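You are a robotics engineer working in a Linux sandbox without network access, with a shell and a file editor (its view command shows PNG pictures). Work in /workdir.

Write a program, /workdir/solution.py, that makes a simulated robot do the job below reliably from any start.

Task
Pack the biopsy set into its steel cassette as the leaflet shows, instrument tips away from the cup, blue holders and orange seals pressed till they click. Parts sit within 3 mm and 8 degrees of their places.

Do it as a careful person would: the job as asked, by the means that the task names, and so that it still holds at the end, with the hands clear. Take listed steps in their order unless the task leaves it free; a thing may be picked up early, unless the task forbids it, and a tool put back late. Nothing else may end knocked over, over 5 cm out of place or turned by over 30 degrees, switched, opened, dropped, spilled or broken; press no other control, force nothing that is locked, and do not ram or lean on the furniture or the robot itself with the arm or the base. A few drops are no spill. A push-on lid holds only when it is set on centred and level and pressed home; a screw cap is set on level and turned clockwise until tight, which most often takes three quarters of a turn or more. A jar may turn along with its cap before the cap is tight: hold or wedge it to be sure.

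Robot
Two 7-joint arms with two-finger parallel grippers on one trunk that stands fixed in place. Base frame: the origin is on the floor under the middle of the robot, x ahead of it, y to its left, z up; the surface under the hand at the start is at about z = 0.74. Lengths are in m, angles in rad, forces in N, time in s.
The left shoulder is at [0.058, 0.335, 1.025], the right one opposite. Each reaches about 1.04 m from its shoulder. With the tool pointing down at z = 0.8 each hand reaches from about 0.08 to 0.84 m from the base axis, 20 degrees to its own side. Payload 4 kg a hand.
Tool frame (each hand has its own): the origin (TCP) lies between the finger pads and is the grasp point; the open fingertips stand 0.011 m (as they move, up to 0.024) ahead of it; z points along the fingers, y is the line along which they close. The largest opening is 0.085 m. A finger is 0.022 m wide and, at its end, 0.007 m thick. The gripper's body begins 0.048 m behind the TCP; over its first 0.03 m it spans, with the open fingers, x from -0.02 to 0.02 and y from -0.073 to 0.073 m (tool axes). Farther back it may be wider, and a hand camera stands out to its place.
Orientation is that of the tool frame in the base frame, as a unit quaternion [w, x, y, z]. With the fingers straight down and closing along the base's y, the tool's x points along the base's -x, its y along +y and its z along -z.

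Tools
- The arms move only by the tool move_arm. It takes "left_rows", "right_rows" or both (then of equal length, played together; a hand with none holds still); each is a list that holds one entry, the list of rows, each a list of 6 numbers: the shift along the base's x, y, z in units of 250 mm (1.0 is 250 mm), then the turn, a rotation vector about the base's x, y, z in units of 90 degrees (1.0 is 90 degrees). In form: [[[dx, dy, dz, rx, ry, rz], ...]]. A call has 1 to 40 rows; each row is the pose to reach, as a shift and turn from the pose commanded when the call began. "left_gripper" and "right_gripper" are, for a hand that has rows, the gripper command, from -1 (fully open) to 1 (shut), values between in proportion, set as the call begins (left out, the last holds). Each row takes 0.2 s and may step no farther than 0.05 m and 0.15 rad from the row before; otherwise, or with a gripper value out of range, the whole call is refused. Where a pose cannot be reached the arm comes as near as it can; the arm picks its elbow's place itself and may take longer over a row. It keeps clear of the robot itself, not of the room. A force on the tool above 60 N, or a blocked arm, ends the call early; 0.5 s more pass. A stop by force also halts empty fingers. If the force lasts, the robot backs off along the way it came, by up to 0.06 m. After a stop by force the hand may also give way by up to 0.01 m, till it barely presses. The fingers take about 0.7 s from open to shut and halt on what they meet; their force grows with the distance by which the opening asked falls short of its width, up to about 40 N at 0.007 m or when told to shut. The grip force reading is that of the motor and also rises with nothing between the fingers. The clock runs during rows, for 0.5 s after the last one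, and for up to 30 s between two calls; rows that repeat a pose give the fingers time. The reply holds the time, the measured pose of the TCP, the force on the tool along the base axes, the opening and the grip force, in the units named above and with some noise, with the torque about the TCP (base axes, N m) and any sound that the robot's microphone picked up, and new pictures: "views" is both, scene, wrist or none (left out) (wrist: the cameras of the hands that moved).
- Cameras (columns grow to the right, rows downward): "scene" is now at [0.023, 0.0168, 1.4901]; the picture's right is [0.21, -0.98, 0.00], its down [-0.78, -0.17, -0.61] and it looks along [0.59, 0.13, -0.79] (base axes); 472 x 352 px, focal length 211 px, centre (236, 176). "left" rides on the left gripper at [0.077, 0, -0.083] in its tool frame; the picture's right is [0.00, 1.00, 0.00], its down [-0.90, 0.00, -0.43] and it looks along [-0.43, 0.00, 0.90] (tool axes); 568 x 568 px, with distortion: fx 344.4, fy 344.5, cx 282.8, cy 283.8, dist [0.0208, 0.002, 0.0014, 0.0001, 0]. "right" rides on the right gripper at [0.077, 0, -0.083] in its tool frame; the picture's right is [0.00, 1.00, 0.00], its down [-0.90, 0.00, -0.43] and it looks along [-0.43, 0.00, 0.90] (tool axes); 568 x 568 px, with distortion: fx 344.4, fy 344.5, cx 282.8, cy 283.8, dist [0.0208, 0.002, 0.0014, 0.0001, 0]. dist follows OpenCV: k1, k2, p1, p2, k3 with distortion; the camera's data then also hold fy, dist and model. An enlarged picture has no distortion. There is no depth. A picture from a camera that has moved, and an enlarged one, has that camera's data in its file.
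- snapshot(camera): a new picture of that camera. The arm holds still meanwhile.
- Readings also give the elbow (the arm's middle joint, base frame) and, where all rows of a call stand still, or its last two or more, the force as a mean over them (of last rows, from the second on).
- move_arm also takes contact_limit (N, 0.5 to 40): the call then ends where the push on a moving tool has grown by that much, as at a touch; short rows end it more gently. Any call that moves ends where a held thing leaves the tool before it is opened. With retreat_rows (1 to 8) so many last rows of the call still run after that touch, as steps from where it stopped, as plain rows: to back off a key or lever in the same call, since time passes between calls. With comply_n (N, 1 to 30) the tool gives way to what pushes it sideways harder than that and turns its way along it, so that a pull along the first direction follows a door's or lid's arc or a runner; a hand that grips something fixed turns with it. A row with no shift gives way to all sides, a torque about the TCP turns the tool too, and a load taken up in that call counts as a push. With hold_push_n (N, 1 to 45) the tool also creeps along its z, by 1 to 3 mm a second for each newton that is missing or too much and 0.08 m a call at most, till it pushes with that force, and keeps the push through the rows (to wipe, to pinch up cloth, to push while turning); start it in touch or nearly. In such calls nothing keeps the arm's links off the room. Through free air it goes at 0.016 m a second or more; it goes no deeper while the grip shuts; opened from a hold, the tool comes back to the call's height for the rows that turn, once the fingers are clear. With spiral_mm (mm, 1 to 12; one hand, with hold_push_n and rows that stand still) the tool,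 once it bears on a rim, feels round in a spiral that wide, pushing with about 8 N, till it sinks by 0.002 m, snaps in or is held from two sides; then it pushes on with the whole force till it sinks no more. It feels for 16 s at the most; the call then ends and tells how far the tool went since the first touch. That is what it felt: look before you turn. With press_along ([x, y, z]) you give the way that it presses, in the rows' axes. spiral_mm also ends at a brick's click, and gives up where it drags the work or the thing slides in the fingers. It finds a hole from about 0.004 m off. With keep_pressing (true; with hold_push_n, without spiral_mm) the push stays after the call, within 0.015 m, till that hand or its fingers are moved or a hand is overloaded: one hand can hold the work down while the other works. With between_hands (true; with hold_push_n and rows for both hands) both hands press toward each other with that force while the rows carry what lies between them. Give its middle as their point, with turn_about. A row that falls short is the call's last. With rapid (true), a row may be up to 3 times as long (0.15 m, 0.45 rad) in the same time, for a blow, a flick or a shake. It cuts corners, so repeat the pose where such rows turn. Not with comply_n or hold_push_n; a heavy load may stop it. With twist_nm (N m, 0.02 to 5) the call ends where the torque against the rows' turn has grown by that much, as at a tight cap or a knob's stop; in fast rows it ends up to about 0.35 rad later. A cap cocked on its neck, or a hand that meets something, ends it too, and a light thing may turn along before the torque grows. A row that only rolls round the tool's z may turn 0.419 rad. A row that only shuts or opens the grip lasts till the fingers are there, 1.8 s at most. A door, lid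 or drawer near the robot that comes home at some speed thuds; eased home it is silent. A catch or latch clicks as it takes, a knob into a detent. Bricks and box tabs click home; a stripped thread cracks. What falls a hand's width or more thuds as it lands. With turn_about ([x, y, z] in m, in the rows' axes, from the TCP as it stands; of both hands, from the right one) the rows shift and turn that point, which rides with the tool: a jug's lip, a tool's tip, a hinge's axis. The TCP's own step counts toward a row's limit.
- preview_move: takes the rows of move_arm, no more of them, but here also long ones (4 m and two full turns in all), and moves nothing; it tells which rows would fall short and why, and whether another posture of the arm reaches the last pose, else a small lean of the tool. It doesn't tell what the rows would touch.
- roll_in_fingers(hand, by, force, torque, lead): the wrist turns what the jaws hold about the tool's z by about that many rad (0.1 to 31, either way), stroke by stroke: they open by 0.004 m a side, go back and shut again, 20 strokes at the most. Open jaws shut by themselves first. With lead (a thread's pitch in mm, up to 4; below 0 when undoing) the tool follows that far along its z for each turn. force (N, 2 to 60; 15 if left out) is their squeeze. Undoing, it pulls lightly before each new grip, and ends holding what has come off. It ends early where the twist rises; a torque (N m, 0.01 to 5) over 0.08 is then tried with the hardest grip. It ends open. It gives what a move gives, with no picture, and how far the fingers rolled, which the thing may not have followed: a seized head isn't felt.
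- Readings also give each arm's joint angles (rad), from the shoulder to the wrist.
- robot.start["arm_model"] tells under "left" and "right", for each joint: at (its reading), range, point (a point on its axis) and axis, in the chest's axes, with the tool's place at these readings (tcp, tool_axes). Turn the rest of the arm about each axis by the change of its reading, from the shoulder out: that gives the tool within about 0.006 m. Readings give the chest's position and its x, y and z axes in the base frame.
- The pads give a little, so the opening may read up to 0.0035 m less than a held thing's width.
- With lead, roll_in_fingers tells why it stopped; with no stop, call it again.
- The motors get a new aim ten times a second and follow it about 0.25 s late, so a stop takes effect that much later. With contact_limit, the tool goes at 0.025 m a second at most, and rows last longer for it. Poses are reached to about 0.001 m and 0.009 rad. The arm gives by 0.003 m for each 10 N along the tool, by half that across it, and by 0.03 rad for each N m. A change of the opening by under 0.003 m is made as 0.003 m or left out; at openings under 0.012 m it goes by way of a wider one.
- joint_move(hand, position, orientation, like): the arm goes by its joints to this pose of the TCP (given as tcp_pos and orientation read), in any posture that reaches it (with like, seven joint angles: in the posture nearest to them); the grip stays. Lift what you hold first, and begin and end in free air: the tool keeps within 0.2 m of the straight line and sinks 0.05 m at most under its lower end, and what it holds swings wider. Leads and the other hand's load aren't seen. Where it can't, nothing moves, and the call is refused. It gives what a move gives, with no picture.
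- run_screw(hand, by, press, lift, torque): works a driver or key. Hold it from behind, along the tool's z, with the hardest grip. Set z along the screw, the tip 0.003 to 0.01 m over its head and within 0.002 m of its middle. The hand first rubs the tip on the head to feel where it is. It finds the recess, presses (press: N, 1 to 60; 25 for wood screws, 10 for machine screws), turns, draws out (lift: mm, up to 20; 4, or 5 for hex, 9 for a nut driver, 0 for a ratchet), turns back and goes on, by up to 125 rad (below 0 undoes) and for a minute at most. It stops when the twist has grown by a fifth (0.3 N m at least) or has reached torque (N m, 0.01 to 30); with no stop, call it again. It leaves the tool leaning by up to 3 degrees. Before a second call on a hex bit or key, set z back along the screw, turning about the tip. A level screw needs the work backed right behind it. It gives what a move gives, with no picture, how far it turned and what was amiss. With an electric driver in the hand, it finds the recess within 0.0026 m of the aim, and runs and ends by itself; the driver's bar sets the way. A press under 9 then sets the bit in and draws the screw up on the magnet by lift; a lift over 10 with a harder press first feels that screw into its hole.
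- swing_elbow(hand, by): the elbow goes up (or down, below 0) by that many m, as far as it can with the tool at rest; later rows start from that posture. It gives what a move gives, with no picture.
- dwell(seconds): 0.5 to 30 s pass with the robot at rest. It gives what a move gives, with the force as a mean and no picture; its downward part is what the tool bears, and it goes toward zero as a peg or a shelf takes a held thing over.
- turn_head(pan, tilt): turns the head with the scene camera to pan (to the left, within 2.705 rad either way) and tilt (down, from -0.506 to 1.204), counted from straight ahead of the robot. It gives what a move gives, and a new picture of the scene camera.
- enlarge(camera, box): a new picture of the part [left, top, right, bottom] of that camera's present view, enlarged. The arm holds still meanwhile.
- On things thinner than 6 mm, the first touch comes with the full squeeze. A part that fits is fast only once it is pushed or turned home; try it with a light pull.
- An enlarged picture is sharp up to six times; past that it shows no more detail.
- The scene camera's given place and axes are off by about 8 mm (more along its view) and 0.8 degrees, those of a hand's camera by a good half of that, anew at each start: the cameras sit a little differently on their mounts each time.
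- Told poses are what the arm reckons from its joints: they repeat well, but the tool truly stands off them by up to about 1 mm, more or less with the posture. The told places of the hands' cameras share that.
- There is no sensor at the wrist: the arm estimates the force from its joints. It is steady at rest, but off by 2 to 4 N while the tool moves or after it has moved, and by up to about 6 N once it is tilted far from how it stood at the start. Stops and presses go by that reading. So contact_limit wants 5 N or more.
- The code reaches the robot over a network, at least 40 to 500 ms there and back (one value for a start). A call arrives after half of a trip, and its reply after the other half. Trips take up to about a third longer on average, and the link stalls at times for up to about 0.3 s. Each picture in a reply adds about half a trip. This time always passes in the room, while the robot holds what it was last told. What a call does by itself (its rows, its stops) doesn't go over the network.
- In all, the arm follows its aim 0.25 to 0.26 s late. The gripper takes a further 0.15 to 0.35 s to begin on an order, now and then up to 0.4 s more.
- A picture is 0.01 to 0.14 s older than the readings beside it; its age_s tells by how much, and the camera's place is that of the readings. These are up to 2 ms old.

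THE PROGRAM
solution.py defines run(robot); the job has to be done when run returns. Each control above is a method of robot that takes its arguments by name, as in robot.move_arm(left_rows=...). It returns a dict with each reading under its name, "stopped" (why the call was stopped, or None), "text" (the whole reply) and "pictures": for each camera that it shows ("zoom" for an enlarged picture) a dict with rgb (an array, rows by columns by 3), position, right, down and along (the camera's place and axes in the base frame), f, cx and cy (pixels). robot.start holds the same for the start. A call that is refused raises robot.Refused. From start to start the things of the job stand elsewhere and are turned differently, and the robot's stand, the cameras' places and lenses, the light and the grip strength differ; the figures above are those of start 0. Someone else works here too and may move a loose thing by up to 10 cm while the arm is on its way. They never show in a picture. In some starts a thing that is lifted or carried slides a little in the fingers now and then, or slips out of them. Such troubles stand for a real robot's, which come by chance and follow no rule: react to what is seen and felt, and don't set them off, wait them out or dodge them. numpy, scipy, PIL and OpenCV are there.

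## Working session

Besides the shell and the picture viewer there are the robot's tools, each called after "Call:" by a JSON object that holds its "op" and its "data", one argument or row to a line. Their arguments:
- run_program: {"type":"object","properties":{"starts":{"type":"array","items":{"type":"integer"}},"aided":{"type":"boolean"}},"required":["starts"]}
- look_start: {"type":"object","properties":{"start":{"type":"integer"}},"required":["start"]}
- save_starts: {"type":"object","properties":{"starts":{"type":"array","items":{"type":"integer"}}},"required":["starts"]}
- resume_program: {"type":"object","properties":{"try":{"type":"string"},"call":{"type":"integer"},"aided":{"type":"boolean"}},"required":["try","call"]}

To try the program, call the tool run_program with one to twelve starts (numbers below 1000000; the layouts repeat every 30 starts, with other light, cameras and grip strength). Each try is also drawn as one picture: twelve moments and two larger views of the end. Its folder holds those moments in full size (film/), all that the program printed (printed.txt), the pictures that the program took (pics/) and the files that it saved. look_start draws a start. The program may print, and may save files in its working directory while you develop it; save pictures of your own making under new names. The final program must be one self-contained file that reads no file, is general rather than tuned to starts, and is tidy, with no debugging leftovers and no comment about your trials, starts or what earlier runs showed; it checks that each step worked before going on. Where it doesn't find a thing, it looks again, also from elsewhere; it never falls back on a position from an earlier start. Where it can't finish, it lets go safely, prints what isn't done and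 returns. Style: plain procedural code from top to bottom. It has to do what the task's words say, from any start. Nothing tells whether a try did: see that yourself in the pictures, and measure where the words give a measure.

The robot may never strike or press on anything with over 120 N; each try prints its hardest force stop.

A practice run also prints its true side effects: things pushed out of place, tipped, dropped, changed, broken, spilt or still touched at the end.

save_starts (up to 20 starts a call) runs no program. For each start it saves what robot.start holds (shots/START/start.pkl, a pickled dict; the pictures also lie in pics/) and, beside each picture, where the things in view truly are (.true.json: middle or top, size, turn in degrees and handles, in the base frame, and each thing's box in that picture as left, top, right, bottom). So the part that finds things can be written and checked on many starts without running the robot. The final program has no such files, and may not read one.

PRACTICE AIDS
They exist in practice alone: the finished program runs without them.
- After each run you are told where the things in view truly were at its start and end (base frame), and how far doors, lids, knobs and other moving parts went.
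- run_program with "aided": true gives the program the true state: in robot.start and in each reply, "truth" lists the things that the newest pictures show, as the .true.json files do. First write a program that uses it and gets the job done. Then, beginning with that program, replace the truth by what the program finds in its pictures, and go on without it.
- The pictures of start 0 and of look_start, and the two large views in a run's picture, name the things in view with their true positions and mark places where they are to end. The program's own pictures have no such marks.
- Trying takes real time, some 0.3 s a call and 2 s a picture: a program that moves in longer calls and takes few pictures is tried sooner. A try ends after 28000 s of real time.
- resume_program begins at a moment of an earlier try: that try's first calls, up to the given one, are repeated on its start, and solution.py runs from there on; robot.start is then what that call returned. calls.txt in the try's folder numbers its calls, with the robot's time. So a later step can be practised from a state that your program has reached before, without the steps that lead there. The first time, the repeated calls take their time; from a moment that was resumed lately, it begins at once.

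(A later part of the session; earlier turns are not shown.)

```bash
cd /workdir && cat src/f_find.py src/g_plan.py
```

```text
# ---------------------------------------------------------------- looking for parts

def look_round(hand, dx=0.0, dy=0.0):
    """Pictures of the table on a hand's side."""
    views = []
    for x, y in ((0.19, 0.13), (0.19, 0.4), (-0.11, 0.4), (-0.11, 0.13)):
        spot = apply(state["board"], np.array([x + dx, (y + dy) * SIDE[hand], 0]))
        look_from(hand, spot + [-0.06, 0, 0.38])
        views.append(photo(hand, spot, 0.21))
    return views


def find_leaflet(views):
    """Fits the leaflet's stand, which the hands have to keep clear of."""
    def fit(guess, reaches):
        return refine(views, "leaflet", guess, (15, 15, 0.5, 0.1, 0.1, 4), reaches)

    rough = max((fit(state["board"] @ shift(x, y) @ turn(Z, yaw), (16, 10, 6, 3)) for x in (0.19, 0.215)
                 for y in np.arange(-3, 4) * 0.022 for yaw in (-4, 4)), key=lambda result: result[1])[0]
    state["leaflet"], quality = max((fit(rough @ shift(x * MM, y * MM) @ turn(Z, yaw), (4, 3, 2)) for x in (-6, 0, 6)
                            for y in (-6, 0, 6) for yaw in (-2.5, 0, 2.5)), key=lambda result: result[1])
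    note("leaflet", "%.2f" % quality, brief(inverse(state["board"]) @ state["leaflet"] @ shift(0.0965)))  #D


def settle(views, part):
    """Where a fitted part is nearly level on even ground, sets it down exactly and fits it there again."""
    name, pose = part["name"], part["pose"]
    for rest, _ in RESTS[KIND[name]]:
        up, wanted = pose[2, :3], rest[2, :3] * [1, np.sign(pose[2, 1] + 1e-9), 1]
        if KIND[name] not in ("block", "bar", "lid"):
            wanted = np.r_[unit(up[:2] + 1e-9) * length(wanted[:2]), wanted[2]]
        level = stood(name, pose @ spin(np.cross(wanted, up)), middle_of(name, pose))
        tilt, above = angle_between(up, wanted), (middle_of(name, pose) - middle_of(name, level))[2]
        if tilt < 7 and -8 * MM < above < 3 * MM:
            level, quality = refine(views, name, level, (3, 3, 0.2, 0.1, 0.1, 2), screens=screens())
            if (tilt < 2.5 and above < 1.5 * MM) or quality > 0.85 * refine(views, name, pose, [0.1] * 6, (1,), screens=screens())[1]:
                return {**part, "pose": level}
    sunk = [ground_at(corner) - corner[2] for corner in apply(pose, SHAPES[name]["corners"])]
    return {**part, "pose": shift(z=max([depth for depth in sunk if depth < 3.5 * MM] + [0])) @ pose}


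def look_twice(hand, pose, spot, halves):
    """Two pictures of a spot, from points that lie diagonally across the part that stands there in a pose."""
    ahead = unit((spot - shoulder(hand)) * [1, 1, 0])
    by_leaflet = apply(inverse(state["board"]), spot)[0] > 0.15
    eye = spot + (0.3 * Z - 0.05 * ahead if by_leaflet else 0.22 * Z - 0.02 * ahead)
    yaw = heading(max(pose[:3, :3].T, key=lambda axis: length(axis[:2])))
    across = min((turn(Z, yaw + angle)[:3, 0] for angle in (45, 135)), key=lambda way: abs(way @ ahead))
    views = []
    for side, half in zip((-1, 1), halves):
        look_from(hand, eye + 0.075 * side * across)
        views.append(photo(hand, spot, half))
    return views


def examine(part):
    """Looks at a part's place from two sides. Returns the part with its exact pose, or None if it is gone."""
    name, spot = part["name"], middle_of(part["name"], part["pose"])
    views = look_twice(nearer_hand(spot), part["pose"], spot, np.maximum((0.13, 0.07), 0.6 * SHAPES[name]["size"]))
    guesses = [part] + [guess for view in views for guess in detect(view, name, any_way_up=True)]
    fits = [fit_loose(views, name, shift(z=rise) @ guess["pose"]) for guess in guesses for rise in (0, 7 * MM)
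            if length(middle_of(name, guess["pose"]) - spot) < 0.025]
    best = max(fits, key=lambda fit: fit["quality"])
    note("examine", name, " ".join("%.2f/%d" % (fit["quality"], angle_between(fit["pose"][:3, 2], Z)) for fit in fits), brief(best["pose"]), versus(name, best["pose"]))  #D
    forget(part)
    if best["quality"] < 0.4 or not possible(name, best["pose"], obstacles(fixtures() + packed_things())):
        state["refuted"].append((name, spot, part["quality"]))
        take_stock(views[0])
        return None
    best = settle(views, best)
    note("settled", brief(best["pose"]), versus(name, best["pose"]))  #D
    remember([{**best, "quality": 2}])
    take_stock(views[0], but=name)
    found = state["loose"][0]
    found["quality"] = best["quality"]
    return found


def locate(name):
    """Finds a loose part: where it was last seen, else round that place, else all over the table."""
    rounds = [(0, 0), (0.05, -0.13), (-0.03, 0.13)]
    for _ in range(16):
        known = [part for part in state["loose"] if part["name"] == name]
        if known:
            part = max(known, key=lambda part: part["quality"])
            found = examine(part)
            if found:
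                return found
            if sum(kept["name"] == name for kept in state["loose"]) < len(known):
                spot = middle_of(name, part["pose"])
                look_from(nearer_hand(spot), spot + [-0.06, 0, 0.36])
                take_stock(photo(nearer_hand(spot), spot, 0.18), any_way_up=name)
        elif rounds:
            offsets = rounds.pop(0)
            for hand in HANDS:
                for view in look_round(hand, *offsets):
                    take_stock(view, any_way_up=name)
    state["refuted"] = []
    raise Trouble("it is nowhere to be seen")
# ---------------------------------------------------------------- choosing grips

FLAT_LEANS = (0, 8, 16, 24, 32, 40)
ROUND_LEANS = (0, 8, 16, 24, 32, 38, 52, 70, 90, 110, 128, 142)


def grip(frame, width, lean, x, z, cost=0.0, gives=False):
    """The tool in a part's frame: fingertips at (x, z) of a frame, closing along its y and leaning about it."""
    pose = frame @ shift(x * MM, 0, z * MM) @ turn(Y, -lean) @ DOWN @ shift(z=-fingertip(width * MM))
    return {"pose": pose, "width": width * MM, "cost": cost, "gives": gives}


def corner_drop(lean):
    """How far the corner of a leaning fingertip lies under its middle (mm)."""
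    return 11 * abs(np.sin(np.radians(lean)))


def both_ways(leans):
    return sorted({sign * lean for lean in leans for sign in (-1, 1)})


def awkward(lean):
    """A slight lean that lifts the camera shows best where a held part is."""
    return min(((lean - 14) / 30) ** 2, 1.5)


def flat_grips(frame, width, bottom, rim, places=(0,)):
    return [grip(frame, width, lean, x, max(bottom, rim + 2 + corner_drop(lean)), awkward(lean) + x / 18)
            for x in places for lean in both_ways(FLAT_LEANS)]


def turning_grips(frame, width, radius, bottom, top, rim):
    """Grips from all round a section; the steep ones clear the seat's rim, the others the ground when it lies."""
    grips = []
    for lean in both_ways(ROUND_LEANS):
        x = -np.sign(lean) * max(corner_drop(90 - lean) + 1.5 - radius, -4)
        if abs(lean) <= 32:
            x, z = 0, max(bottom, rim + 2 + corner_drop(lean))
        elif abs(lean) <= 52:
            z = max(bottom, 2 + corner_drop(lean))
        else:
            z = min((bottom + top) / 2, top - 2 - corner_drop(lean) if abs(lean) >= 128 else top)
        grips.append(grip(frame, width, lean, x, z, awkward(lean)))
    return grips


def round_grips(radius, bottom, top, rim):
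    """The same for a round part, and grips on its two ends for when it lies hard by something."""
    ends = [grip(seat(0, 0, top / 2, ON_SIDE), top, 0, x, -3.5, 1.5) for x in (-6, 0, 6)]
    return turning_grips(UPRIGHT, 2 * radius, radius, bottom, top, rim) + ends


ACROSS = turn(Z, 90)
GRIPS = {
    "block": flat_grips(UPRIGHT, 24, 8, 6, (0, 25)) + turning_grips(ACROSS, 72, 12, 6, 15, 6),
    "bar": flat_grips(UPRIGHT, 12, 11, 7.5, (0, 30, 55)) + [
        grip(seat(x, 0, 11.5, turn(X, side)) @ turn(Z, way), 23, lean, 0, corner_drop(lean) - 4.8, abs(lean) / 60,
             gives=x > 0 and lean * (way - 90) >= 0)
        for x in (45, 0) for side in (-90, 90) for way in (0, 180) for lean in both_ways(FLAT_LEANS)],
    "instrument": [grip(LYING @ turn(Z, way), 14, lean, x, corner_drop(lean) / 2 - 3.5, awkward(lean) + abs(x) / 12)
                   for x in (0, -20, 20) for way in (0, 180) for lean in both_ways(FLAT_LEANS)],
    "bush": round_grips(6.5, 17, 29, 11),
    "vial": round_grips(8, 21, 32, 10),
    "cup": round_grips(18, 12, 28, 7),
    "seal": round_grips(9, 5.5, 17, 1.5),
    "lid": flat_grips(UPRIGHT, 14, 8, 4.5) + flat_grips(ACROSS, 60, 8, 4.5),
}
OPEN_TO_TAKE, OPEN_TO_LEAVE, DETOUR = 8 * MM, 4 * MM, 3.0
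MEETINGS = [shift(0.5, 0, 0.88) @ turn(Z, yaw) @ turn(X, roll) for yaw in range(0, 360, 30) for roll in (-60, -45, -30, 30, 45, 60)]


def symmetries(name):
    return np.array([turn(Z, angle) for angle in range(0, 360, 180 if KIND[name] in ("block", "bar", "lid") else 15)])


def free_places(name, solids):
    """Poses on free, even ground in which a part can be set down to be gripped anew."""
    halo = np.array([turn(Z, angle)[:3, 0] * 0.018 for angle in range(0, 360, 45)])
    offsets = sorted(itertools.product(np.arange(-2, 3) * 0.02, repeat=2), key=length)
    places = []
    for x, y in ((-0.12, -0.21), (0.08, -0.21), (0.08, 0.21), (-0.05, -0.36), (0.05, 0.36)):
        for rest, period in RESTS[KIND[name]][:2]:
            for yaw, (dx, dy) in itertools.product(range(0, period, 45), offsets):
                if places and places[-1][0] == (x, y, period, yaw):
                    continue
                pose = stood(name, turn(Z, yaw) @ rest, apply(state["board"], np.array([x + dx, y + dy, 0])))
                points = (apply(pose, SHAPES[name]["edges"][::9, 0])[:, None] + halo).reshape(-1, 3)
                ground = [ground_at(points[i]) for i in (*points.argmin(axis=0), *points.argmax(axis=0))]
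                points[:, 2] = ground[0] + 2 * MM
                if np.ptp(ground) == 0 and gaps(points, solids).min() > MM:
                    places.append(((x, y, period, yaw), pose))
    return [pose for _, pose in places]


def crowding(tool, width, solids):
    """A cost for how near the gripper comes to things; inf where it would run into one."""
    gap = gaps(apply(tool, gripper_points(width)), solids) / MM
    return np.inf if gap.min() < -1.2 else np.sum(2 * np.maximum(1 - gap / 4, 0) ** 2 + 10 * np.maximum(0.2 - gap, 0))


def hands_clash(giver, giver_width, taker, taker_width):
    clouds = apply(giver, gripper_points(giver_width + OPEN_TO_TAKE)), apply(taker, gripper_points(taker_width + OPEN_TO_TAKE))
    return cKDTree(clouds[0]).query(clouds[1], distance_upper_bound=0.012)[0].min() < np.inf


def plan(name, goal, part=None, holder=None):
    """The cheapest way to bring a resting or held part to its goal; with no goal, to any free place.

    It may lead over free places and, for a bar, from hand to hand. Returns its stops in order, each as
    (what to do, hand, number of the grip, pose of the part).
    """
    grips, turns, solids = list(GRIPS[KIND[name]]), symmetries(name), obstacles(surroundings(but=part))
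    nodes = [("seat", goal)] if goal is not None else []
    if holder:
        held = state["held"][holder]
        grips[held["grip"]] = {**grips[held["grip"]], "pose": inverse(held["pose"])}
    else:
        nodes.append(("start", part["pose"]))
        for tilt in (-12, 12) if KIND[name] in ("block", "bar") else ():
            tilted = spin(part["pose"][:3, 0] * np.radians(tilt)) @ placed_at(part["pose"], 0) @ shift(*-SHAPES[name]["middle"])
            nodes.append(("askew", shift(*middle_of(name, part["pose"]) + 2.5 * MM * Z) @ tilted))
    nodes += [("place", pose) for pose in free_places(name, solids)] + [("meeting", pose) for pose in MEETINGS * (name == "bar")]
    roles, poses = np.array([role for role, _ in nodes]), np.array([pose for _, pose in nodes])
    gives, meeting = np.array([g["gives"] for g in grips]), roles == "meeting"

    # The tables run over node, hand, grip and symmetry.
    tools = poses[:, None, None] @ turns[None, None] @ np.array([g["pose"] for g in grips])[None, :, None]
    cost = np.stack([postures(hand, tools.reshape(-1, 4, 4))[1].reshape(tools.shape[:3]) for hand in HANDS], axis=1)
    cost += np.array([g["cost"] for g in grips])[:, None] + DETOUR * (roles == "askew")[:, None, None, None]
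    for hand, number in state["doubts"]:
        cost[:, HANDS.index(hand), number] += 1
    lowest = (tools[..., 2, :3] @ SHAPES["palm"]["corners"].T).min(axis=-1) + tools[..., 2, 3]
    cost += np.where((lowest < state["board"][2, 3] + 10 * MM) | (tools[..., 2, 2] > -0.3), np.inf, 0)[:, None]
    for h, hand in enumerate(HANDS):
        cost[meeting, h] += np.where(-tools[meeting][..., 1, 2] * SIDE[hand] > 0.3, 0, np.inf)
    cost[np.ix_(meeting, [0, 1], gives, [1])] = np.inf
    cannot_put = np.where(np.isin(roles, ("start", "askew"))[:, None] | np.outer(meeting, ~gives), np.inf, 0)[:, None]
    cannot_take = np.where((roles == "seat")[:, None] | np.outer(meeting, gives), np.inf, 0)[:, None]
    ends, checked = roles == ("place" if goal is None else "seat"), set()

    while True:
        put, take = cost.min(axis=3) + cannot_put, cost.min(axis=3) + cannot_take
        carry = np.full(put.shape[1:], np.inf)
        for _ in range(5):
            leave = (take + carry).min(axis=2)
            onward = DETOUR + np.where(meeting[:, None], leave[:, ::-1], leave.min(axis=1, keepdims=True))
            onward[ends] = 0
            carry = (put + onward[:, :, None]).min(axis=0)
        route = []
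        if holder:
            h, g = HANDS.index(holder), held["grip"]
            total = carry[h, g]
        else:
            totals = np.where(np.isin(roles, ("start", "askew"))[:, None, None], take + carry, np.inf)
            n, h, g = np.unravel_index(totals.argmin(), totals.shape)
            total, route = totals.min(), [("take", n, h, g)]
        if total == np.inf:
            raise Trouble("no grip reaches it")
        while True:
            n = (put[:, h, g] + onward[:, h]).argmin()
            route.append((roles[n], n, h, g))
            if ends[n]:
                break
            options = take[n] + carry + np.where(meeting[n] & (np.arange(2) == h), np.inf, 0)[:, None]
            h, g = np.unravel_index(options.argmin(), options.shape)
            route.append(("take", n, h, g))
        stops, settled = [], True
        for i, (action, n, h, g) in enumerate(route):
            s = cost[n, h, g].argmin()
            stops.append((action, HANDS[h], g, poses[n] @ turns[s]))
            if (n, g, s) not in checked:
                checked.add((n, g, s))
                spare = OPEN_TO_LEAVE / 2 if action == "seat" else OPEN_TO_TAKE
                cost[n, :, g, s] += crowding(tools[n, g, s], grips[g]["width"] + spare, solids)
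                settled = False
            if action == "take" and meeting[n]:
                giving = grips[route[i - 1][3]]
                if hands_clash(poses[n] @ giving["pose"], giving["width"], tools[n, g, s], grips[g]["width"]):
                    cost[meeting, :, g, s], settled = np.inf, False
        if settled:
            note("plan", name, "%.2f" % total, len(checked), *["| %s %s g%d %.1f %s" % (a, hand, g, cost[r[1], r[2], g].min(), np.round(np.r_[(pose @ grips[g]["pose"])[:3, 3] / MM, np.degrees(rotvec(pose @ grips[g]["pose"] @ DOWN))]).astype(int).tolist()) for (a, hand, g, pose), r in zip(stops, route)])  #D
            return stops
```

```bash
cd /workdir && cat src/h_hand.py src/i_pack.py src/z_run.py; cat build.sh
```

```text
# ---------------------------------------------------------------- handling parts

def line_up(hand, target):
    """Goes to a pose and trims the aim until the readings agree with it."""
    aim = target
    for _ in range(4):
        if not move(hand, aim, rest=2):
            raise Trouble("stopped while lining up")
        miss, tilt = (target - tool_pose(hand))[:3, 3], rotvec(target @ inverse(tool_pose(hand)))
        if length(miss[:2]) < 0.35 * MM and abs(miss[2]) < 1.2 * MM and length(tilt) < 0.006:
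            return
        aim = placed_at(spin(0.6 * tilt) @ aim, aim[:3, 3] + 0.6 * miss)


def advance(hand, point, way=-Z):
    """Feels its way along a direction to the level of a point. Returns how far short of it the tool stays."""
    def short():
        return (point - tool_pose(hand)[:3, 3]) @ way

    move(hand, shift(*way * short()) @ state["aim"][hand], step=3 * MM, rest=1, contact_limit=6)
    return short()


def back_off(hand, distance, way=-Z):
    move(hand, shift(*-way * distance) @ tool_pose(hand), step=0.012)
    if distance > 0.02:
        state["aim"][hand] = tool_pose(hand)


def still_held(hand):
    """Notices a part that has left the fingers, and notes the ground below as the place to look for it."""
    held = state["held"].get(hand)
    if held and opening(hand) < held["width"] - 6 * MM:
        pose = stood(held["name"], RESTS[KIND[held["name"]]][0][0], middle_of(held["name"], held_pose(hand)))
        del state["held"][hand]
        if not state["held"]:
            state["loose"].append({"name": held["name"], "pose": pose, "quality": 0.2})
        note("LOST", held["name"])  #D
    return hand in state["held"]


def last_look(hand, name, pose, slack, axes=np.eye(4)):
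    """Fits a part once more, as the hand that is about to take it sees it."""
    view = photo(hand, middle_of(name, pose), max(0.6 * SHAPES[name]["size"], 0.035))
    seen, quality = refine([view], name, pose, slack, axes=axes, screens=screens())
    match = colour_match(view, name, seen)
    note("last look", name, "%.2f %.2f" % (quality, match), brief(placed_at(seen @ inverse(pose), middle_of(name, seen) - middle_of(name, pose))), versus(name, seen))  #D
    if quality < 0.3 or match < 0.1:
        raise Trouble("it is no longer there")
    return seen


def close_on(hand, name, pose, number, way):
    """Brings the open fingers round a part, shuts them and notes how it lies in them."""
    chosen = GRIPS[KIND[name]][number]
    tool = pose @ chosen["pose"]
    line_up(hand, shift(*-way * 0.022) @ tool)
    short = advance(hand, tool[:3, 3], way)
    if short < 2.5 * MM:
        if short > 0.8 * MM:
            back_off(hand, 0.5 * MM, way)
        before = tool_pose(hand)
        move(hand, width=0)
        if -5 * MM < opening(hand) - chosen["width"] < 1.5 * MM:
            off = inverse(before) @ tool
            in_hand = shift(off[0, 3], 0, off[2, 3]) @ spin(Y * rotvec(off)[1]) @ inverse(chosen["pose"])
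            state["held"][hand] = {"name": name, "pose": in_hand, "grip": number, "width": chosen["width"], "tries": 0}
            return
        move(hand, width=chosen["width"] + OPEN_TO_TAKE)
    state["doubts"].append((hand, number))
    back_off(hand, 0.045, way)
    raise Trouble("the fingers missed it")


def pick(hand, part, pose, number):
    """Picks a resting part up; pose is the part's as the grip was planned for it."""
    name, chosen = part["name"], GRIPS[KIND[part["name"]]][number]
    park(other(hand))
    travel(hand, shift(z=0.045) @ pose @ chosen["pose"], width=chosen["width"] + OPEN_TO_TAKE)
    seen = last_look(hand, name, part["pose"], (1.5, 1.5, 0.3, 0.3, 0.3, 1.5))
    close_on(hand, name, seen @ inverse(part["pose"]) @ pose, number, -Z)
    forget(part)
    move(hand, shift(z=0.03) @ state["aim"][hand], step=0.01)


def sight_held(hand):
    """Measures how a part lies in the fingers now."""
    if not still_held(hand):
        raise Trouble("it slipped out of the fingers")
    held = state["held"][hand]
    name = held["name"]
    view = photo(hand, middle_of(name, held_pose(hand)), max(0.6 * SHAPES[name]["size"], 0.028))
    pose, quality = refine([view], name, view["tool"] @ held["pose"], (1, 0.5, 2, 0.7, 3, 0.7), axes=view["tool"])
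    note("in hand", name, "%.2f" % quality, brief(inverse(view["tool"]) @ pose @ inverse(held["pose"])), versus(name, pose))  #D
    if quality > 0.25:
        held["pose"] = inverse(view["tool"]) @ pose


def let_go(hand, way=-Z):
    held = state["held"].pop(hand)
    move(hand, width=held["width"] + OPEN_TO_LEAVE)
    if state["reply"][hand + "_grasp_force"] > 10:
        move(hand, width=opening(hand) + OPEN_TO_LEAVE)
    back_off(hand, 0.045, way)


def hand_over(giver, pose, number, taken_as):
    """Holds a part out in a pose and takes it with the other hand."""
    taker, name = other(giver), state["held"][giver]["name"]
    chosen = GRIPS[KIND[name]][number]
    park(taker)
    travel(giver, pose @ inverse(state["held"][giver]["pose"]))
    sight_held(giver)
    tool = held_pose(giver) @ inverse(pose) @ taken_as @ chosen["pose"]
    way = tool[:3, 2]
    travel(taker, shift(*-way * 0.05) @ tool, width=chosen["width"] + OPEN_TO_TAKE)
    seen = last_look(taker, name, tool @ inverse(chosen["pose"]), (1.2, 1.2, 1.2, 0.7, 0.7, 0.7))
    close_on(taker, name, seen, number, way)
    let_go(giver, tool_pose(giver)[:3, 2])
    park(giver)


def set_down(hand, pose):
    """Sets the held part on a free place."""
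    name = state["held"][hand]["name"]
    travel(hand, shift(z=0.02) @ pose @ inverse(state["held"][hand]["pose"]))
    sight_held(hand)
    tool = pose @ inverse(state["held"][hand]["pose"])
    line_up(hand, shift(z=0.008) @ tool)
    advance(hand, tool[:3, 3] - 2 * MM * Z)
    back_off(hand, 0.3 * MM)
    state["loose"].append({"name": name, "pose": held_pose(hand), "quality": 0.9})
    let_go(hand)


# ---------------------------------------------------------------- packing

def press(hand, level, unloaded, most):
    """Pushes down, harder step by step, until a click, a level or a force (N) is reached.

    The loaded arm gives way outward, so the aim goes inward as it goes deeper.
    """
    spot, aim, heard = tool_pose(hand)[:3, 3], state["aim"][hand], state["clicks"]
    inward, lag = unit((shoulder(hand) - spot) * [1, 1, 0]), spot[2] - aim[2, 3]
    for _ in range(10):
        load = force(hand) - unloaded
        if state["clicks"] > heard or load[2] > most or tool_pose(hand)[2, 3] < level:
            break
        aim = shift(*(0.4 * (spot - tool_pose(hand)[:3, 3]) + 0.1 * MM * load)[:2], -4 * MM) @ aim
        deeper = (tool_pose(hand) - aim)[2, 3] - lag - 1.5 * MM
        if not move(hand, shift(*0.32 * deeper * inward) @ aim, step=2.2 * MM, rest=1):
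            break


def press_on_top(hand, name, goal, orientation, hardest):
    """Presses a part with the lower edge of the shut fingertips; tells by click or height whether it is home."""
    top = apply(goal, np.array([12.5 * MM * (name == "block"), 0, SHAPES[name]["corners"][:, 2].max()]))
    tool = placed_at(orientation, top) @ shift(11 * MM * np.clip(10 * orientation[2, 0], -1, 1), 0, -fingertip(0))
    travel(hand, shift(z=0.025) @ tool, width=0)
    line_up(hand, shift(z=0.014) @ tool)
    unloaded, heard = force(hand), state["clicks"]

    def is_home(allowance):
        return state["clicks"] > heard if name in CLICKING else -2.5 * MM < (tool_pose(hand) - tool)[2, 3] < allowance

    advance(hand, tool[:3, 3] - 4 * MM * Z)
    if state["clicks"] == heard:
        press(hand, tool[2, 3] - 3 * MM, unloaded, 22)
    load, lag = (force(hand) - unloaded)[2], (state["aim"][hand] - tool_pose(hand))[:3, 3]
    note("on top %.1f" % ((tool_pose(hand) - tool)[2, 3] / MM), "load %.0f" % load)  #D
    if load > 18 and not is_home(0.7 * MM):
        move(hand, shift(*lag * (hardest / load - 1)) @ state["aim"][hand], step=4 * MM, rest=3)
    home = is_home(2 * MM)
    note("PRESSED ON TOP", name, "%.1f" % ((tool_pose(hand) - tool)[2, 3] / MM), home)  #D
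    back_off(hand, 0.04)
    return home


def insert(hand, seat_in_cassette, depth):
    """Puts the held part into its seat, presses it home if it is a push fit, and lets go."""
    held = state["held"][hand]
    name, heard = held["name"], state["clicks"]
    held["tries"] += 1
    travel(hand, shift(z=depth + 0.012) @ state["cassette"] @ seat_in_cassette @ inverse(held["pose"]))
    sight_held(hand)
    sight_cassette(photo(hand, (state["cassette"] @ seat_in_cassette)[:3, 3], 0.1))
    tool = state["cassette"] @ seat_in_cassette @ inverse(held["pose"])
    line_up(hand, shift(z=depth + 0.003) @ tool)
    if not still_held(hand):
        raise Trouble("it slipped out of the fingers")
    unloaded, entered = force(hand), depth - 1.2 * MM if name in PUSH_FITS else 2.5 * MM

    def is_in(allowance):
        return state["clicks"] > heard or (tool_pose(hand) - tool)[2, 3] < allowance

    advance(hand, tool[:3, 3] - MM * Z)
    note("short %.1f" % ((tool_pose(hand) - tool)[2, 3] / MM))  #D
    if not is_in(1.5 * MM):
        press(hand, tool[2, 3] + 1.5 * MM, unloaded, 7)
    if not is_in(entered):
        move(hand, tool_pose(hand))
        move(hand, hold_push_n=9, spiral_mm=3, press_along=[0, 0, -1])
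    if name in PUSH_FITS and is_in(entered) and state["clicks"] == heard:
        press(hand, tool[2, 3] - (4 * MM if name in CLICKING else 0), unloaded, 26)
    if not is_in(entered):
        back_off(hand, depth + 0.02)
        raise Trouble("it does not go in")
    note("INSERTED", name, "%.1f" % ((tool_pose(hand) - tool)[2, 3] / MM), "clicks", state["clicks"] - heard)  #D
    back_off(hand, 0.5 * MM)
    let_go(hand)


def in_place(part, goal, aside=2.2, above=2.2, tilt=5):
    """Whether a part was seen at its goal, within so many mm and degrees."""
    off = (middle_of(part["name"], part["pose"]) - middle_of(part["name"], goal)) / MM
    return (part["quality"] > 0.3 and length(off[:2]) < aside and off[2] < above
            and angle_between(part["pose"][:3, 2], goal[:3, 2]) < tilt)


def view_cassette(hand, spot, half):
    """Two pictures of a spot in the cassette, with their cameras placed by the holes in its floor."""
    views, seen_as = look_twice(hand, state["cassette"], spot, (half, half)), []
    for view in views:
        sight_cassette(view)
        seen_as.append(state["cassette"])
    views[0]["camera"] = seen_as[1] @ inverse(seen_as[0]) @ views[0]["camera"]
    return views


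def fit_seated(views, name, goal):
    covers = screens() + [thing for thing in packed_things() if thing[0] != name]
    pose, quality = max((refine(views, name, shift(z=rise) @ goal, [3] * 6, screens=covers) for rise in (0, 4 * MM, 8 * MM)),
                        key=lambda fit: fit[1])
    note("CHECK", name, "%.2f" % quality, brief(placed_at(pose @ inverse(goal), middle_of(name, pose) - middle_of(name, goal))), versus(name, pose))  #D
    return {"name": name, "pose": pose, "quality": quality}


def make_sure(hand, name, seat_in_cassette):
    """Looks at a part that was put in without a click, and presses it from above if it is a push fit."""
    orientation = tool_pose(hand)
    views = view_cassette(hand, middle_of(name, state["cassette"] @ seat_in_cassette), max(0.07, 0.6 * SHAPES[name]["size"]))
    goal = state["cassette"] @ seat_in_cassette
    part = fit_seated(views, name, goal)
    if name not in PUSH_FITS:
        home = in_place(part, goal)
    else:
        home = in_place(part, goal, aside=4, above=11, tilt=14) and any(
            press_on_top(hand, name, goal, orientation, hardest) for hardest in (48, 52, 56))
    if not home:
        state["loose"].append({**part, "quality": 1})
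        raise Trouble("it is not in its place")


def pack(name, seat_in_cassette, depth):
    """Does one step of the leaflet; after a mishap it finds the part again and starts afresh."""
    state["doubts"], mishap = [], "it was only moved about"
    for _ in range(12):
        try:
            holder = next((hand for hand in HANDS if still_held(hand)), None)
            part = None if holder else locate(name)
            goal = state["cassette"] @ seat_in_cassette
            if part and name not in CLICKING and in_place(part, goal):
                forget(part)
                return
            stops = plan(name, None if holder and state["held"][holder]["tries"] > 1 else goal, part, holder)
            for i, (action, hand, number, pose) in enumerate(stops):
                if action == "take" and i == 0:
                    pick(hand, part, pose, number)
                elif action == "meeting":
                    hand_over(hand, pose, *stops[i + 1][2:])
                elif action == "place":
                    set_down(hand, pose)
                    break
                elif action == "seat":
                    heard = state["clicks"]
                    insert(hand, seat_in_cassette @ inverse(goal) @ pose, depth * MM)
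                    if name not in CLICKING or state["clicks"] <= heard:
                        make_sure(hand, name, seat_in_cassette)
                    return
        except (Trouble, state["robot"].Refused) as trouble:
            mishap = trouble
            note("TROUBLE", name, trouble)  #D
            state["troubles"] = state.get("troubles", 0) + 1  #D
            if state["troubles"] > 9: break  #D
    raise Trouble("%s: %s" % (name, mishap))


def review_packed():
    """Before the lid goes on: a part that lay loosely in its seat and is no longer there is to be packed anew."""
    centre = state["cassette"][:3, 3]
    views = view_cassette(nearer_hand(centre), centre, 0.13)
    for name, goal in packed_things():
        if name not in PUSH_FITS:
            part = fit_seated(views, name, goal)
            if not in_place(part, goal, above=2.5):
                state["packed"] = [thing for thing in state["packed"] if thing[0] != name]
                state["loose"].append({**part, "quality": 1})


# ---------------------------------------------------------------- the job

def get_ready():
    """Calibrates both hand cameras on the cassette and takes stock of the table."""
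    state["aim"] = {hand: tool_pose(hand) for hand in HANDS}
    state["mount"] = {hand: inverse(tool_pose(hand)) @ told_camera(state["lens"][hand]) for hand in HANDS}
    state["skew"] = {hand: np.eye(4) for hand in HANDS}
    state["balance"] = {hand: np.ones(3, np.float32) for hand in HANDS}
    state["cassette"] = find_cassette("left")
    views = []
    for hand in HANDS:
        state["board"] = state["cassette"] @ shift(-0.08, 0, -FLOOR_HEIGHT)
        state["leaflet"] = state["board"] @ shift(0.185) @ np.diag([1, 1.3, 1, 1])
        park(other(hand))
        calibrate(hand)
        state["board"] = state["cassette"] @ shift(-0.08, 0, -FLOOR_HEIGHT)
        views += look_round(hand)
    state["board"] = refine(views, "board", state["board"], (2, 2, 0.3, 0.01, 0.01, 1), screens=screens())[0]
    note("board", brief(state["board"]))  #D
    find_leaflet(views)
    remember([part for view in views for name in KIND for part in detect(view, name)])
    note("stock", "; ".join("%s %.2f %s" % (p["name"], p["quality"], np.round(middle_of(p["name"], p["pose"]) / MM).astype(int).tolist()) for p in state["loose"]))  #D


def steps_left():
    return [step for step in STEPS if not any(step[1] is place for _, place in state["packed"])]


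def stand_down(hand):
    """Sets down what a hand still holds and takes the hand out of the way."""
    if still_held(hand):
        try:
            stops = plan(state["held"][hand]["name"], None, holder=hand)
            if len(stops) > 1:
                raise Trouble("no free place in reach")
            set_down(hand, stops[0][3])
        except Trouble:
            advance(hand, tool_pose(hand)[:3, 3] * [1, 1, 0] + TABLE_HEIGHT * Z)
            let_go(hand)
    park(hand)


def run(robot):
    state.update(robot=robot, reply=robot.start, lens=robot.start["pictures"], clicks=0,
                 held={}, loose=[], packed=[], refuted=[], doubts=[])
    try:
        get_ready()
        reviews = 0
        while steps_left():
            if steps_left()[0][0] == "lid" and reviews < 1:
                note("STEP review")  #D
                review_packed()
                reviews += 1
            name, seat_in_cassette, depth = steps_left()[0]
            note("STEP", name)  #D
            pack(name, seat_in_cassette, depth)
            state["packed"].append((name, seat_in_cassette))
    except (Trouble, robot.Refused) as trouble:
        print("Stopped,", trouble)
    for hand in HANDS:
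        try:
            stand_down(hand)
        except (Trouble, robot.Refused) as trouble:
            print("The", hand, "hand is not parked:", trouble)
    print("Not done: " + ", ".join(step[0] for step in steps_left()) if steps_left() else "The set is packed and sealed.")
#!/bin/bash
cd /workdir
if [ "$1" = "-f" ]; then cat src/[a-s]_*.py src/z_run.py | grep -v '#D$' > solution.py
else cat src/[a-s]_*.py src/${1:-z_run.py} > solution.py; fi
python3 -m py_compile solution.py && wc -l solution.py
```

```bash
cd /workdir && cat ev.sh lg.sh; ls runs/019_start7 | head -20; awk '$1>825 && $1<960' runs/019_start7/log.txt | cut -c1-330
```

```text
#!/bin/bash
# events only
/workdir/lg.sh $1 "${2:-STEP}" 400 | grep -v -e ' stock ' -e ' photo ' -e settled | grep -E -v '^ ?[0-9.]+ [0-9]+ [lr] \[.* [0-9.]+$' | sed -E 's/^ ?([0-9.]+) [0-9]+ /\1 /; s/ yaw [-0-9.]+//; s/TRUE est-true/T/' | cut -c1-${3:-200}
#!/bin/bash
# lg.sh run [from-pattern] : compact log
f=/workdir/runs/$1/log.txt
sed -e 's/, /,/g' -e 's/  */ /g' $f | sed -n "/${2:-.}/,\$p" | cut -c1-${3:-260}
calls.txt
film
film.png
log.txt
pics
printed.txt
solution.py
v001.pkl
v002.pkl
v003.pkl
v004.pkl
v005.pkl
v006.pkl
v007.pkl
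v008.pkl
v009.pkl
v010.pkl
v011.pkl
v012.pkl
v013.pkl
 826.1    78      r [690.7, 45.1, 791.8] [6.5, -15.1, 45.3] err [0.0, 0.0, -0.3] F [-0.6, 0.0, 0.8] w 0.0204 0.1 stops so far: 2
 827.5    78      r [690.8, 45.3, 837.1] [6.4, -15.2, 45.3] err [0.1, 0.2, 0.3] F [1.2, 0.6, 1.1] w 0.0204 0.0 stops so far: 2
 829.2    78      r [688.9, -32.2, 896.2] [4.4, -17.7, 25.5] err [0.3, -0.4, 0.0] F [0.1, -0.2, 0.2] w 0.0848 0.0 stops so far: 2
 830.5    78     photo 95 right
 832.5    78      r [586.6, 65.2, 895.9] [5.9, -17.6, 36.8] err [0.1, 0.2, -0.3] F [0.2, 0.7, 1.6] w 0.0848 0.1 stops so far: 2
 833.8    78     photo 96 right
 833.8    78     cassette 58 55 [-0.61, -0.2, -0.07, -0.05]
 833.8    78     cassette 65 62 [0.71, 0.74, -0.37, 0.05]
 833.8    79 CHECK vial 0.69 [-0.2, -0.2, -1.5] [-0.4, 0.3, -0.1] TRUE est-true [1.6, -0.1, -2.0] yaw 31.0 tilt 0 (est 0.5)
 833.8    79 STEP cup
 837.7    79      r [745.1, -305.5, 947.6] [0.3, -17.9, 2.4] err [0.4, -0.4, -0.9] F [-0.6, -0.3, -0.5] w 0.0848 0.0 stops so far: 2
 839.0    79     photo 97 right
 841.0    79      r [639.5, -207.3, 948.7] [2.0, -18.0, 12.2] err [-0.1, -0.1, 0.2] F [-1.2, -0.8, 0.9] w 0.0848 0.2 stops so far: 2
 842.3    79     photo 98 right
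 842.3    80 examine cup 0.58/1 0.54/0 0.57/0 0.39/3 0.26/92 0.20/91 0.27/88 0.17/88 0.35/174 0.35/176 0.61/1 0.45/1 0.25/91 0.25/92 0.41/177 0.36/178 [790.3, -245.0, 739.0] [-0.5, -1.5, 0.4] TRUE est-true [1.0, 0.1, -1.0] yaw 119.0 tilt 0 (est 1.6)
 842.3    80 settled [790.3, -245.0, 740.6] [-0.5, -1.5, 0.4] TRUE est-true [1.0, 0.1, 0.6] yaw 119.0 tilt 0 (est 1.6)
 842.3    80 stock cup 2.00 [790, -245, 755]; seal 0.97 [711, -120, 759]; seal 0.90 [524, -178, 759]; lid 0.70 [553, 100, 770]
 842.3    81 plan cup 0.30 5 | take right g14 0.1 [780, -242, 775, -3, -25, -14] | seat right g14 0.1 [750, 28, 786, 0, -24, 0]
 846.7    81      r [780.9, -242.4, 819.2] [-3.5, -25.5, -14.3] err [0.5, -0.1, -0.6] F [-0.5, -1.1, 0.3] w 0.0439 0.1 stops so far: 2
 848.0    81     photo 99 right
 848.0    81 last look cup 0.53 0.80 [-0.0, -1.0, 0.1] [0.0, 0.1, 0.0] TRUE est-true [0.9, -0.9, 0.7] yaw 119.0 tilt 0 (est 1.6)
 849.4    81      r [780.6, -243.5, 796.2] [-3.5, -25.5, -14.3] err [0.3, -0.1, -0.7] F [-0.3, -1.6, 1.0] w 0.0439 0.1 stops so far: 2
 851.7    81      r [780.7, -243.3, 775.2] [-3.5, -25.5, -14.3] err [0.4, 0.1, -0.4] F [-1.4, -0.9, 0.2] w 0.0439 0.0 stops so far: 2
 853.2    81      r [780.7, -243.3, 775.3] [-3.4, -25.5, -14.3] err [0.4, 0.1, -0.3] F [-1.6, -1.0, 0.3] w 0.0343 45.3 stops so far: 2
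 854.6    81      r [781.0, -243.3, 805.4] [-3.5, -25.5, -14.3] err [0.7, 0.1, -0.2] F [0.7, -2.1, -1.1] w 0.0343 45.0 stops so far: 2
 857.1    81      r [761.4, -67.7, 832.5] [-1.2, -24.1, -3.5] err [11.4, -95.3, 28.9] F [0.0, -1.7, 0.1] w 0.0 33.8 stops so far: 2 stopped in row 10 (right hand): the held thing left the tool; the commanded pose is now the measured one
 857.1    81 TROUBLE cup stopped on the way
 857.1    81 LOST cup
 858.8    81      r [756.8, -140.1, 880.2] [2.5, -18.1, 15.4] err [-0.7, -0.3, 0.6] F [0.0, 0.2, 1.9] w 0.0852 0.0 stops so far: 2
 860.1    81     photo 100 right
 862.0    81      r [653.9, -41.9, 879.5] [4.2, -17.6, 26.1] err [-0.5, 0.3, -0.1] F [-0.4, 0.7, 0.9] w 0.0852 0.0 stops so far: 2
 863.3    81     photo 101 right
 863.3    83 examine cup 0.02/0 0.03/0 [771.0, -69.0, 755.3] [0.0, 0.1, -0.1] TRUE est-true [1.0, 47.0, 7.3] yaw 129.0 tilt 0 (est 0.1)
 863.3    83 stock seal 0.96 [711, -120, 758]; seal 0.90 [524, -178, 759]; lid 0.70 [553, 100, 770]; cup 0.60 [771, -116, 762]
 867.8    83      r [756.3, -184.1, 878.9] [2.0, -17.9, 12.1] err [-0.2, 0.1, -0.2] F [-0.3, 0.8, 0.6] w 0.0852 0.1 stops so far: 2
 869.1    83     photo 102 right
 871.1    83      r [653.7, -85.6, 879.5] [3.6, -17.7, 22.5] err [-0.3, 0.1, 0.4] F [-0.9, 0.5, 1.1] w 0.0852 0.0 stops so far: 2
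 872.4    83     photo 103 right
 872.4    85 examine cup 0.55/2 0.38/2 0.56/1 0.50/1 0.26/91 0.21/92 0.28/87 0.24/88 0.41/178 0.36/178 0.57/2 0.46/2 0.27/90 0.26/89 0.27/91 0.25/91 0.43/179 0.33/177 [772.1, -116.8, 746.9] [-0.9, -2.1, 0.2] TRUE est-true [1.6, -0.6, -1.1] yaw 129.0 tilt 0 (est 2.3)
 872.4    85 settled [772.1, -116.8, 748.8] [-0.9, -2.1, 0.2] TRUE est-true [1.6, -0.6, 0.8] yaw 129.0 tilt 0 (est 2.3)
 872.4    85 stock cup 2.00 [772, -117, 763]; seal 0.93 [710, -120, 758]; seal 0.90 [524, -178, 759]; lid 0.70 [553, 100, 770]
 872.4    86 plan cup 0.29 5 | take right g14 0.1 [762, -116, 783, -1, -26, 0] | seat right g14 0.1 [750, 28, 786, 0, -24, 0]
 877.0    86      r [761.7, -116.6, 827.9] [-0.7, -25.9, 0.5] err [0.2, -0.3, -0.0] F [-1.6, -1.1, 1.1] w 0.0439 0.1 stops so far: 2
 878.3    86     photo 104 right
 878.3    86 last look cup 0.54 0.78 [0.0, -0.5, -0.0] [0.0, 0.0, -0.0] TRUE est-true [1.6, -1.1, 0.8] yaw 129.0 tilt 0 (est 2.3)
 879.6    86      r [761.3, -117.0, 805.5] [-0.7, -25.9, 0.5] err [-0.2, -0.2, 0.6] F [-0.9, -0.1, 0.7] w 0.0439 0.0 stops so far: 2
 882.0    86      r [761.8, -116.8, 782.6] [-0.7, -25.9, 0.5] err [0.3, 0.0, 0.3] F [-1.3, -1.2, 0.9] w 0.0439 0.0 stops so far: 2
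 883.9    86      r [761.7, -116.8, 782.9] [-0.7, -25.9, 0.5] err [0.2, 0.0, 0.6] F [-1.5, -1.3, 1.1] w 0.0352 44.7 stops so far: 2
 886.1    86      r [761.4, -116.6, 812.5] [-0.7, -25.9, 0.5] err [-0.1, 0.2, 0.2] F [-0.3, -0.9, -0.9] w 0.0352 44.2 stops so far: 2
 888.9    86      r [750.3, 28.2, 805.5] [0.5, -24.2, 0.7] err [0.4, 0.6, 2.5] F [0.6, 0.1, 1.7] w 0.0352 45.2 stops so far: 2
 890.2    86     photo 105 right
 890.2    86 in hand cup 0.77 [0.3, 0.2, 1.3] [0.1, -3.3, 0.0] TRUE est-true [0.9, -0.7, -0.9] yaw 130.0 tilt 2 (est 3.1)
 891.7    86     photo 106 right
 891.7    86     cassette 23 22 [-0.12, -1.17, 0.89, -0.04]
 893.1    86      r [747.8, 25.8, 795.0] [-0.1, -27.0, 0.6] err [-1.1, -0.7, -0.9] F [-0.1, -0.8, 0.1] w 0.0352 44.8 stops so far: 2
 895.1    86      r [748.9, 26.9, 796.2] [-0.0, -27.2, 0.7] err [-0.6, -0.1, -0.2] F [-1.8, -1.0, 0.1] w 0.0352 45.0 stops so far: 2
 896.3    86      r [749.0, 26.7, 797.1] [-0.2, -27.2, 0.1] err [-0.5, -0.1, 0.9] F [-0.9, -0.9, -0.2] w 0.0352 44.5 stops so far: 2
 897.5    86      r [749.0, 26.9, 795.8] [-0.2, -27.2, 0.1] err [-0.4, 0.2, 0.3] F [-0.8, -1.0, 0.0] w 0.0352 45.3 stops so far: 2
 899.2    86      r [749.0, 27.1, 791.5] [-0.1, -27.2, 0.5] err [-0.4, 0.4, 5.2] F [1.0, -1.5, 0.3] w 0.0352 44.7 stops so far: 2 stopped in row 5 (right hand): the force on the tool changed by as much as was asked; the commanded pose now lies on the row's line, as far along as the tool got
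 899.2    86 short 3.9
 900.4    86      r [749.0, 26.9, 787.6] [-0.1, -27.3, 0.5] err [0.5, 0.2, 0.1] F [1.1, -1.1, -0.5] w 0.0352 44.9 stops so far: 2
 900.4    86 INSERTED cup 0.0 clicks 0
 901.2    86      r [749.1, 27.0, 788.3] [-0.1, -27.3, 0.5] err [0.1, 0.1, 0.2] F [0.8, -1.4, 0.3] w 0.0352 44.9 stops so far: 2
 902.4    86      r [749.1, 27.1, 788.5] [-0.1, -27.3, 0.5] err [0.1, 0.2, 0.4] F [0.9, -1.4, 0.5] w 0.04 0.0 stops so far: 2
 903.8    86      r [749.4, 26.5, 834.1] [-0.1, -27.2, 0.5] err [0.3, -0.6, 0.6] F [-1.0, -0.7, 0.6] w 0.04 0.0 stops so far: 2
 905.5    86      r [748.6, -51.5, 884.0] [3.6, -18.4, 21.9] err [-0.3, 0.7, 0.1] F [0.0, 0.4, 0.1] w 0.0852 0.1 stops so far: 2
 906.9    86     photo 107 right
 909.0    86      r [645.1, 46.0, 883.7] [5.1, -17.7, 32.6] err [-0.9, 1.0, -0.2] F [0.1, -0.4, -0.6] w 0.0852 0.0 stops so far: 2
 910.2    86     photo 108 right
 910.2    86     cassette 42 41 [-0.58, -0.08, -0.23, -0.01]
 910.2    86     cassette 35 35 [0.69, 0.83, -0.47, 0.03]
 910.2    86 CHECK cup 0.71 [-0.1, 0.5, -1.1] [0.7, 1.2, -0.0] TRUE est-true [0.9, 0.7, -1.4] yaw 131.0 tilt 0 (est 1.4)
 910.2    86 STEP review
 915.8    86      r [359.2, -519.3, 1029.1] [1.2, 4.4, -31.7] err [-0.8, 0.7, -0.9] F [0.3, 0.8, 1.8] w 0.0852 0.1 stops so far: 2
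 920.3    87      l [600.9, 74.6, 867.7] [-3.8, -18.1, -25.8] err [-1.1, -0.9, -0.7] F [0.3, -0.3, -0.4] w 0.0852 0.2 stops so far: 2
 921.6    87     photo 109 left
 923.7    87      l [703.2, 173.3, 868.1] [-2.0, -18.1, -14.2] err [-0.7, -0.0, -0.3] F [0.3, -1.4, 0.9] w 0.0852 0.1 stops so far: 2
 925.0    87     photo 110 left
 925.0    87     cassette 81 80 [0.02, 0.37, 0.95, -0.23]
 925.0    87     cassette 73 69 [0.38, -0.03, -0.31, -0.02]
 925.0    87 CHECK purple gauge 0.65 [0.4, 0.7, -0.8] [-0.1, -0.5, -0.1] TRUE est-true [1.2, 1.6, -0.4] yaw -90.0 tilt 15 (est 90.1)
 925.0    87 CHECK green tamper 0.59 [0.6, 0.3, -1.1] [-0.2, 0.1, -0.1] TRUE est-true [1.3, 0.0, -0.8] yaw -90.0 tilt 45 (est 90.2)
 925.0    87 CHECK yellow obturator 0.68 [0.8, -0.4, -0.0] [-0.2, -0.2, 0.2] TRUE est-true [1.5, 1.3, 0.3] yaw -90.0 tilt 45 (est 90.2)
 925.0    87 CHECK red probe 0.57 [-0.2, 0.1, 0.9] [-0.4, 0.3, -0.0] TRUE est-true [1.6, -0.3, 1.2] yaw -90.0 tilt 15 (est 90.4)
 925.0    87 CHECK vial 0.65 [-0.6, -0.4, -1.1] [-0.2, 0.3, -0.0] TRUE est-true [1.3, -0.2, -0.8] yaw 31.0 tilt 0 (est 0.4)
 925.0    87 CHECK cup 0.61 [0.0, 0.3, -0.6] [-0.0, 0.4, -0.0] TRUE est-true [1.1, 0.7, -0.3] yaw 131.0 tilt 0 (est 0.4)
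 925.0    87 STEP lid
 928.0    87      l [541.5, 177.1, 886.3] [-2.8, -18.0, -18.3] err [-1.4, -0.6, -0.4] F [0.9, -1.1, -1.0] w 0.0848 0.0 stops so far: 2
 929.3    87     photo 111 left
 931.3    88      l [434.3, 87.2, 891.0] [-4.0, -12.9, -33.7] err [-1.1, -0.5, -0.2] F [0.8, -0.1, 0.0] w 0.0852 0.1 stops so far: 2
 932.6    88     photo 112 left
 932.6    91 examine lid 0.66/0 0.41/0 0.66/0 0.42/1 0.66/0 0.43/1 [553.2, 100.5, 756.0] [-0.3, -0.4, 90.1] TRUE est-true [1.1, 0.5, 0.5] yaw -90.0 tilt 0 (est 0.4)
 932.6    91 settled [553.2, 100.5, 756.0] [-0.3, -0.4, 90.1] TRUE est-true [1.1, 0.5, 0.5] yaw -90.0 tilt 0 (est 0.4)
 932.6    91 stock lid 2.00 [553, 100, 768]; seal 0.93 [710, -120, 758]; seal 0.90 [524, -178, 759]
 932.6    91 plan lid 0.13 2 | take left g17 0.1 [550, 100, 783, 0, -8, 0] | seat left g17 0.1 [714, 101, 815, 0, -8, 0]
 938.1    91      l [549.8, 99.6, 826.7] [-0.0, -8.8, -0.3] err [-0.5, -0.8, -1.2] F [-0.5, -0.3, 0.5] w 0.0679 0.1 stops so far: 2
 939.4    91     photo 113 left
 939.4    91 last look lid 0.68 0.58 [-0.2, 0.1, -0.1] [-0.0, 0.1, -0.0] TRUE est-true [0.9, 0.5, 0.5] yaw -90.0 tilt 0 (est 0.3)
 940.8    91      l [549.5, 100.4, 804.3] [-0.0, -8.4, -0.5] err [-0.7, -0.1, -0.5] F [0.2, -1.4, -0.1] w 0.0679 0.1 stops so far: 2
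 942.0    91      l [549.5, 100.3, 804.5] [-0.0, -8.4, 0.1] err [-1.1, -0.3, -0.6] F [0.0, -1.4, 0.6] w 0.0679 0.0 stops so far: 2
 943.2    91      l [550.7, 100.2, 804.5] [-0.0, -8.4, 0.1] err [-0.3, -0.5, -0.8] F [0.3, -0.3, 0.0] w 0.0679 0.1 stops so far: 2
 944.4    91      l [550.7, 100.1, 804.6] [-0.0, -8.4, 0.1] err [-0.0, -0.8, -0.9] F [0.1, -0.5, 0.1] w 0.0679 0.0 stops so far: 2
 946.8    91      l [550.0, 100.1, 783.5] [-0.0, -8.4, 0.1] err [-0.7, -0.8, -0.2] F [0.7, -0.8, 1.3] w 0.0679 0.0 stops so far: 2
 948.5    91      l [550.0, 100.2, 783.6] [-0.0, -8.4, 0.2] err [-0.7, -0.7, -0.1] F [-1.2, 0.3, 0.9] w 0.06 44.6 stops so far: 2
 949.9    91      l [550.1, 100.7, 813.3] [-0.0, -8.4, 0.1] err [-0.6, -0.2, -0.4] F [1.1, -0.5, -2.3] w 0.06 44.3 stops so far: 2
 952.5    91      l [713.6, 100.3, 841.1] [0.1, -8.4, -0.5] err [-0.4, -0.9, -0.3] F [0.1, -0.2, -2.1] w 0.06 44.5 stops so far: 2
 953.8    91     photo 114 left
 953.8    91 in hand lid 0.52 [0.2, 0.1, 0.8] [0.0, -1.0, 0.0] TRUE est-true [0.2, -0.5, -0.7] yaw -91.0 tilt 0 (est 0.8)
 955.3    91     photo 115 left
 955.3    91     cassette 63 62 [-0.44, -0.11, 0.27, 0.02]
 956.6    91      l [712.3, 100.6, 833.1] [0.2, -9.1, -0.1] err [-1.0, -0.6, -0.3] F [0.6, -1.4, -1.4] w 0.06 43.8 stops so far: 2
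 957.8    91      l [713.5, 100.8, 833.2] [0.2, -9.1, -0.1] err [-0.4, -0.7, -0.3] F [-0.7, -1.2, -1.8] w 0.06 44.2 stops so far: 2
 959.0    91      l [713.6, 101.3, 834.0] [-0.2, -9.1, 0.5] err [-0.2, -0.5, 0.4] F [0.2, -0.9, -2.4] w 0.06 45.0 stops so far: 2
```

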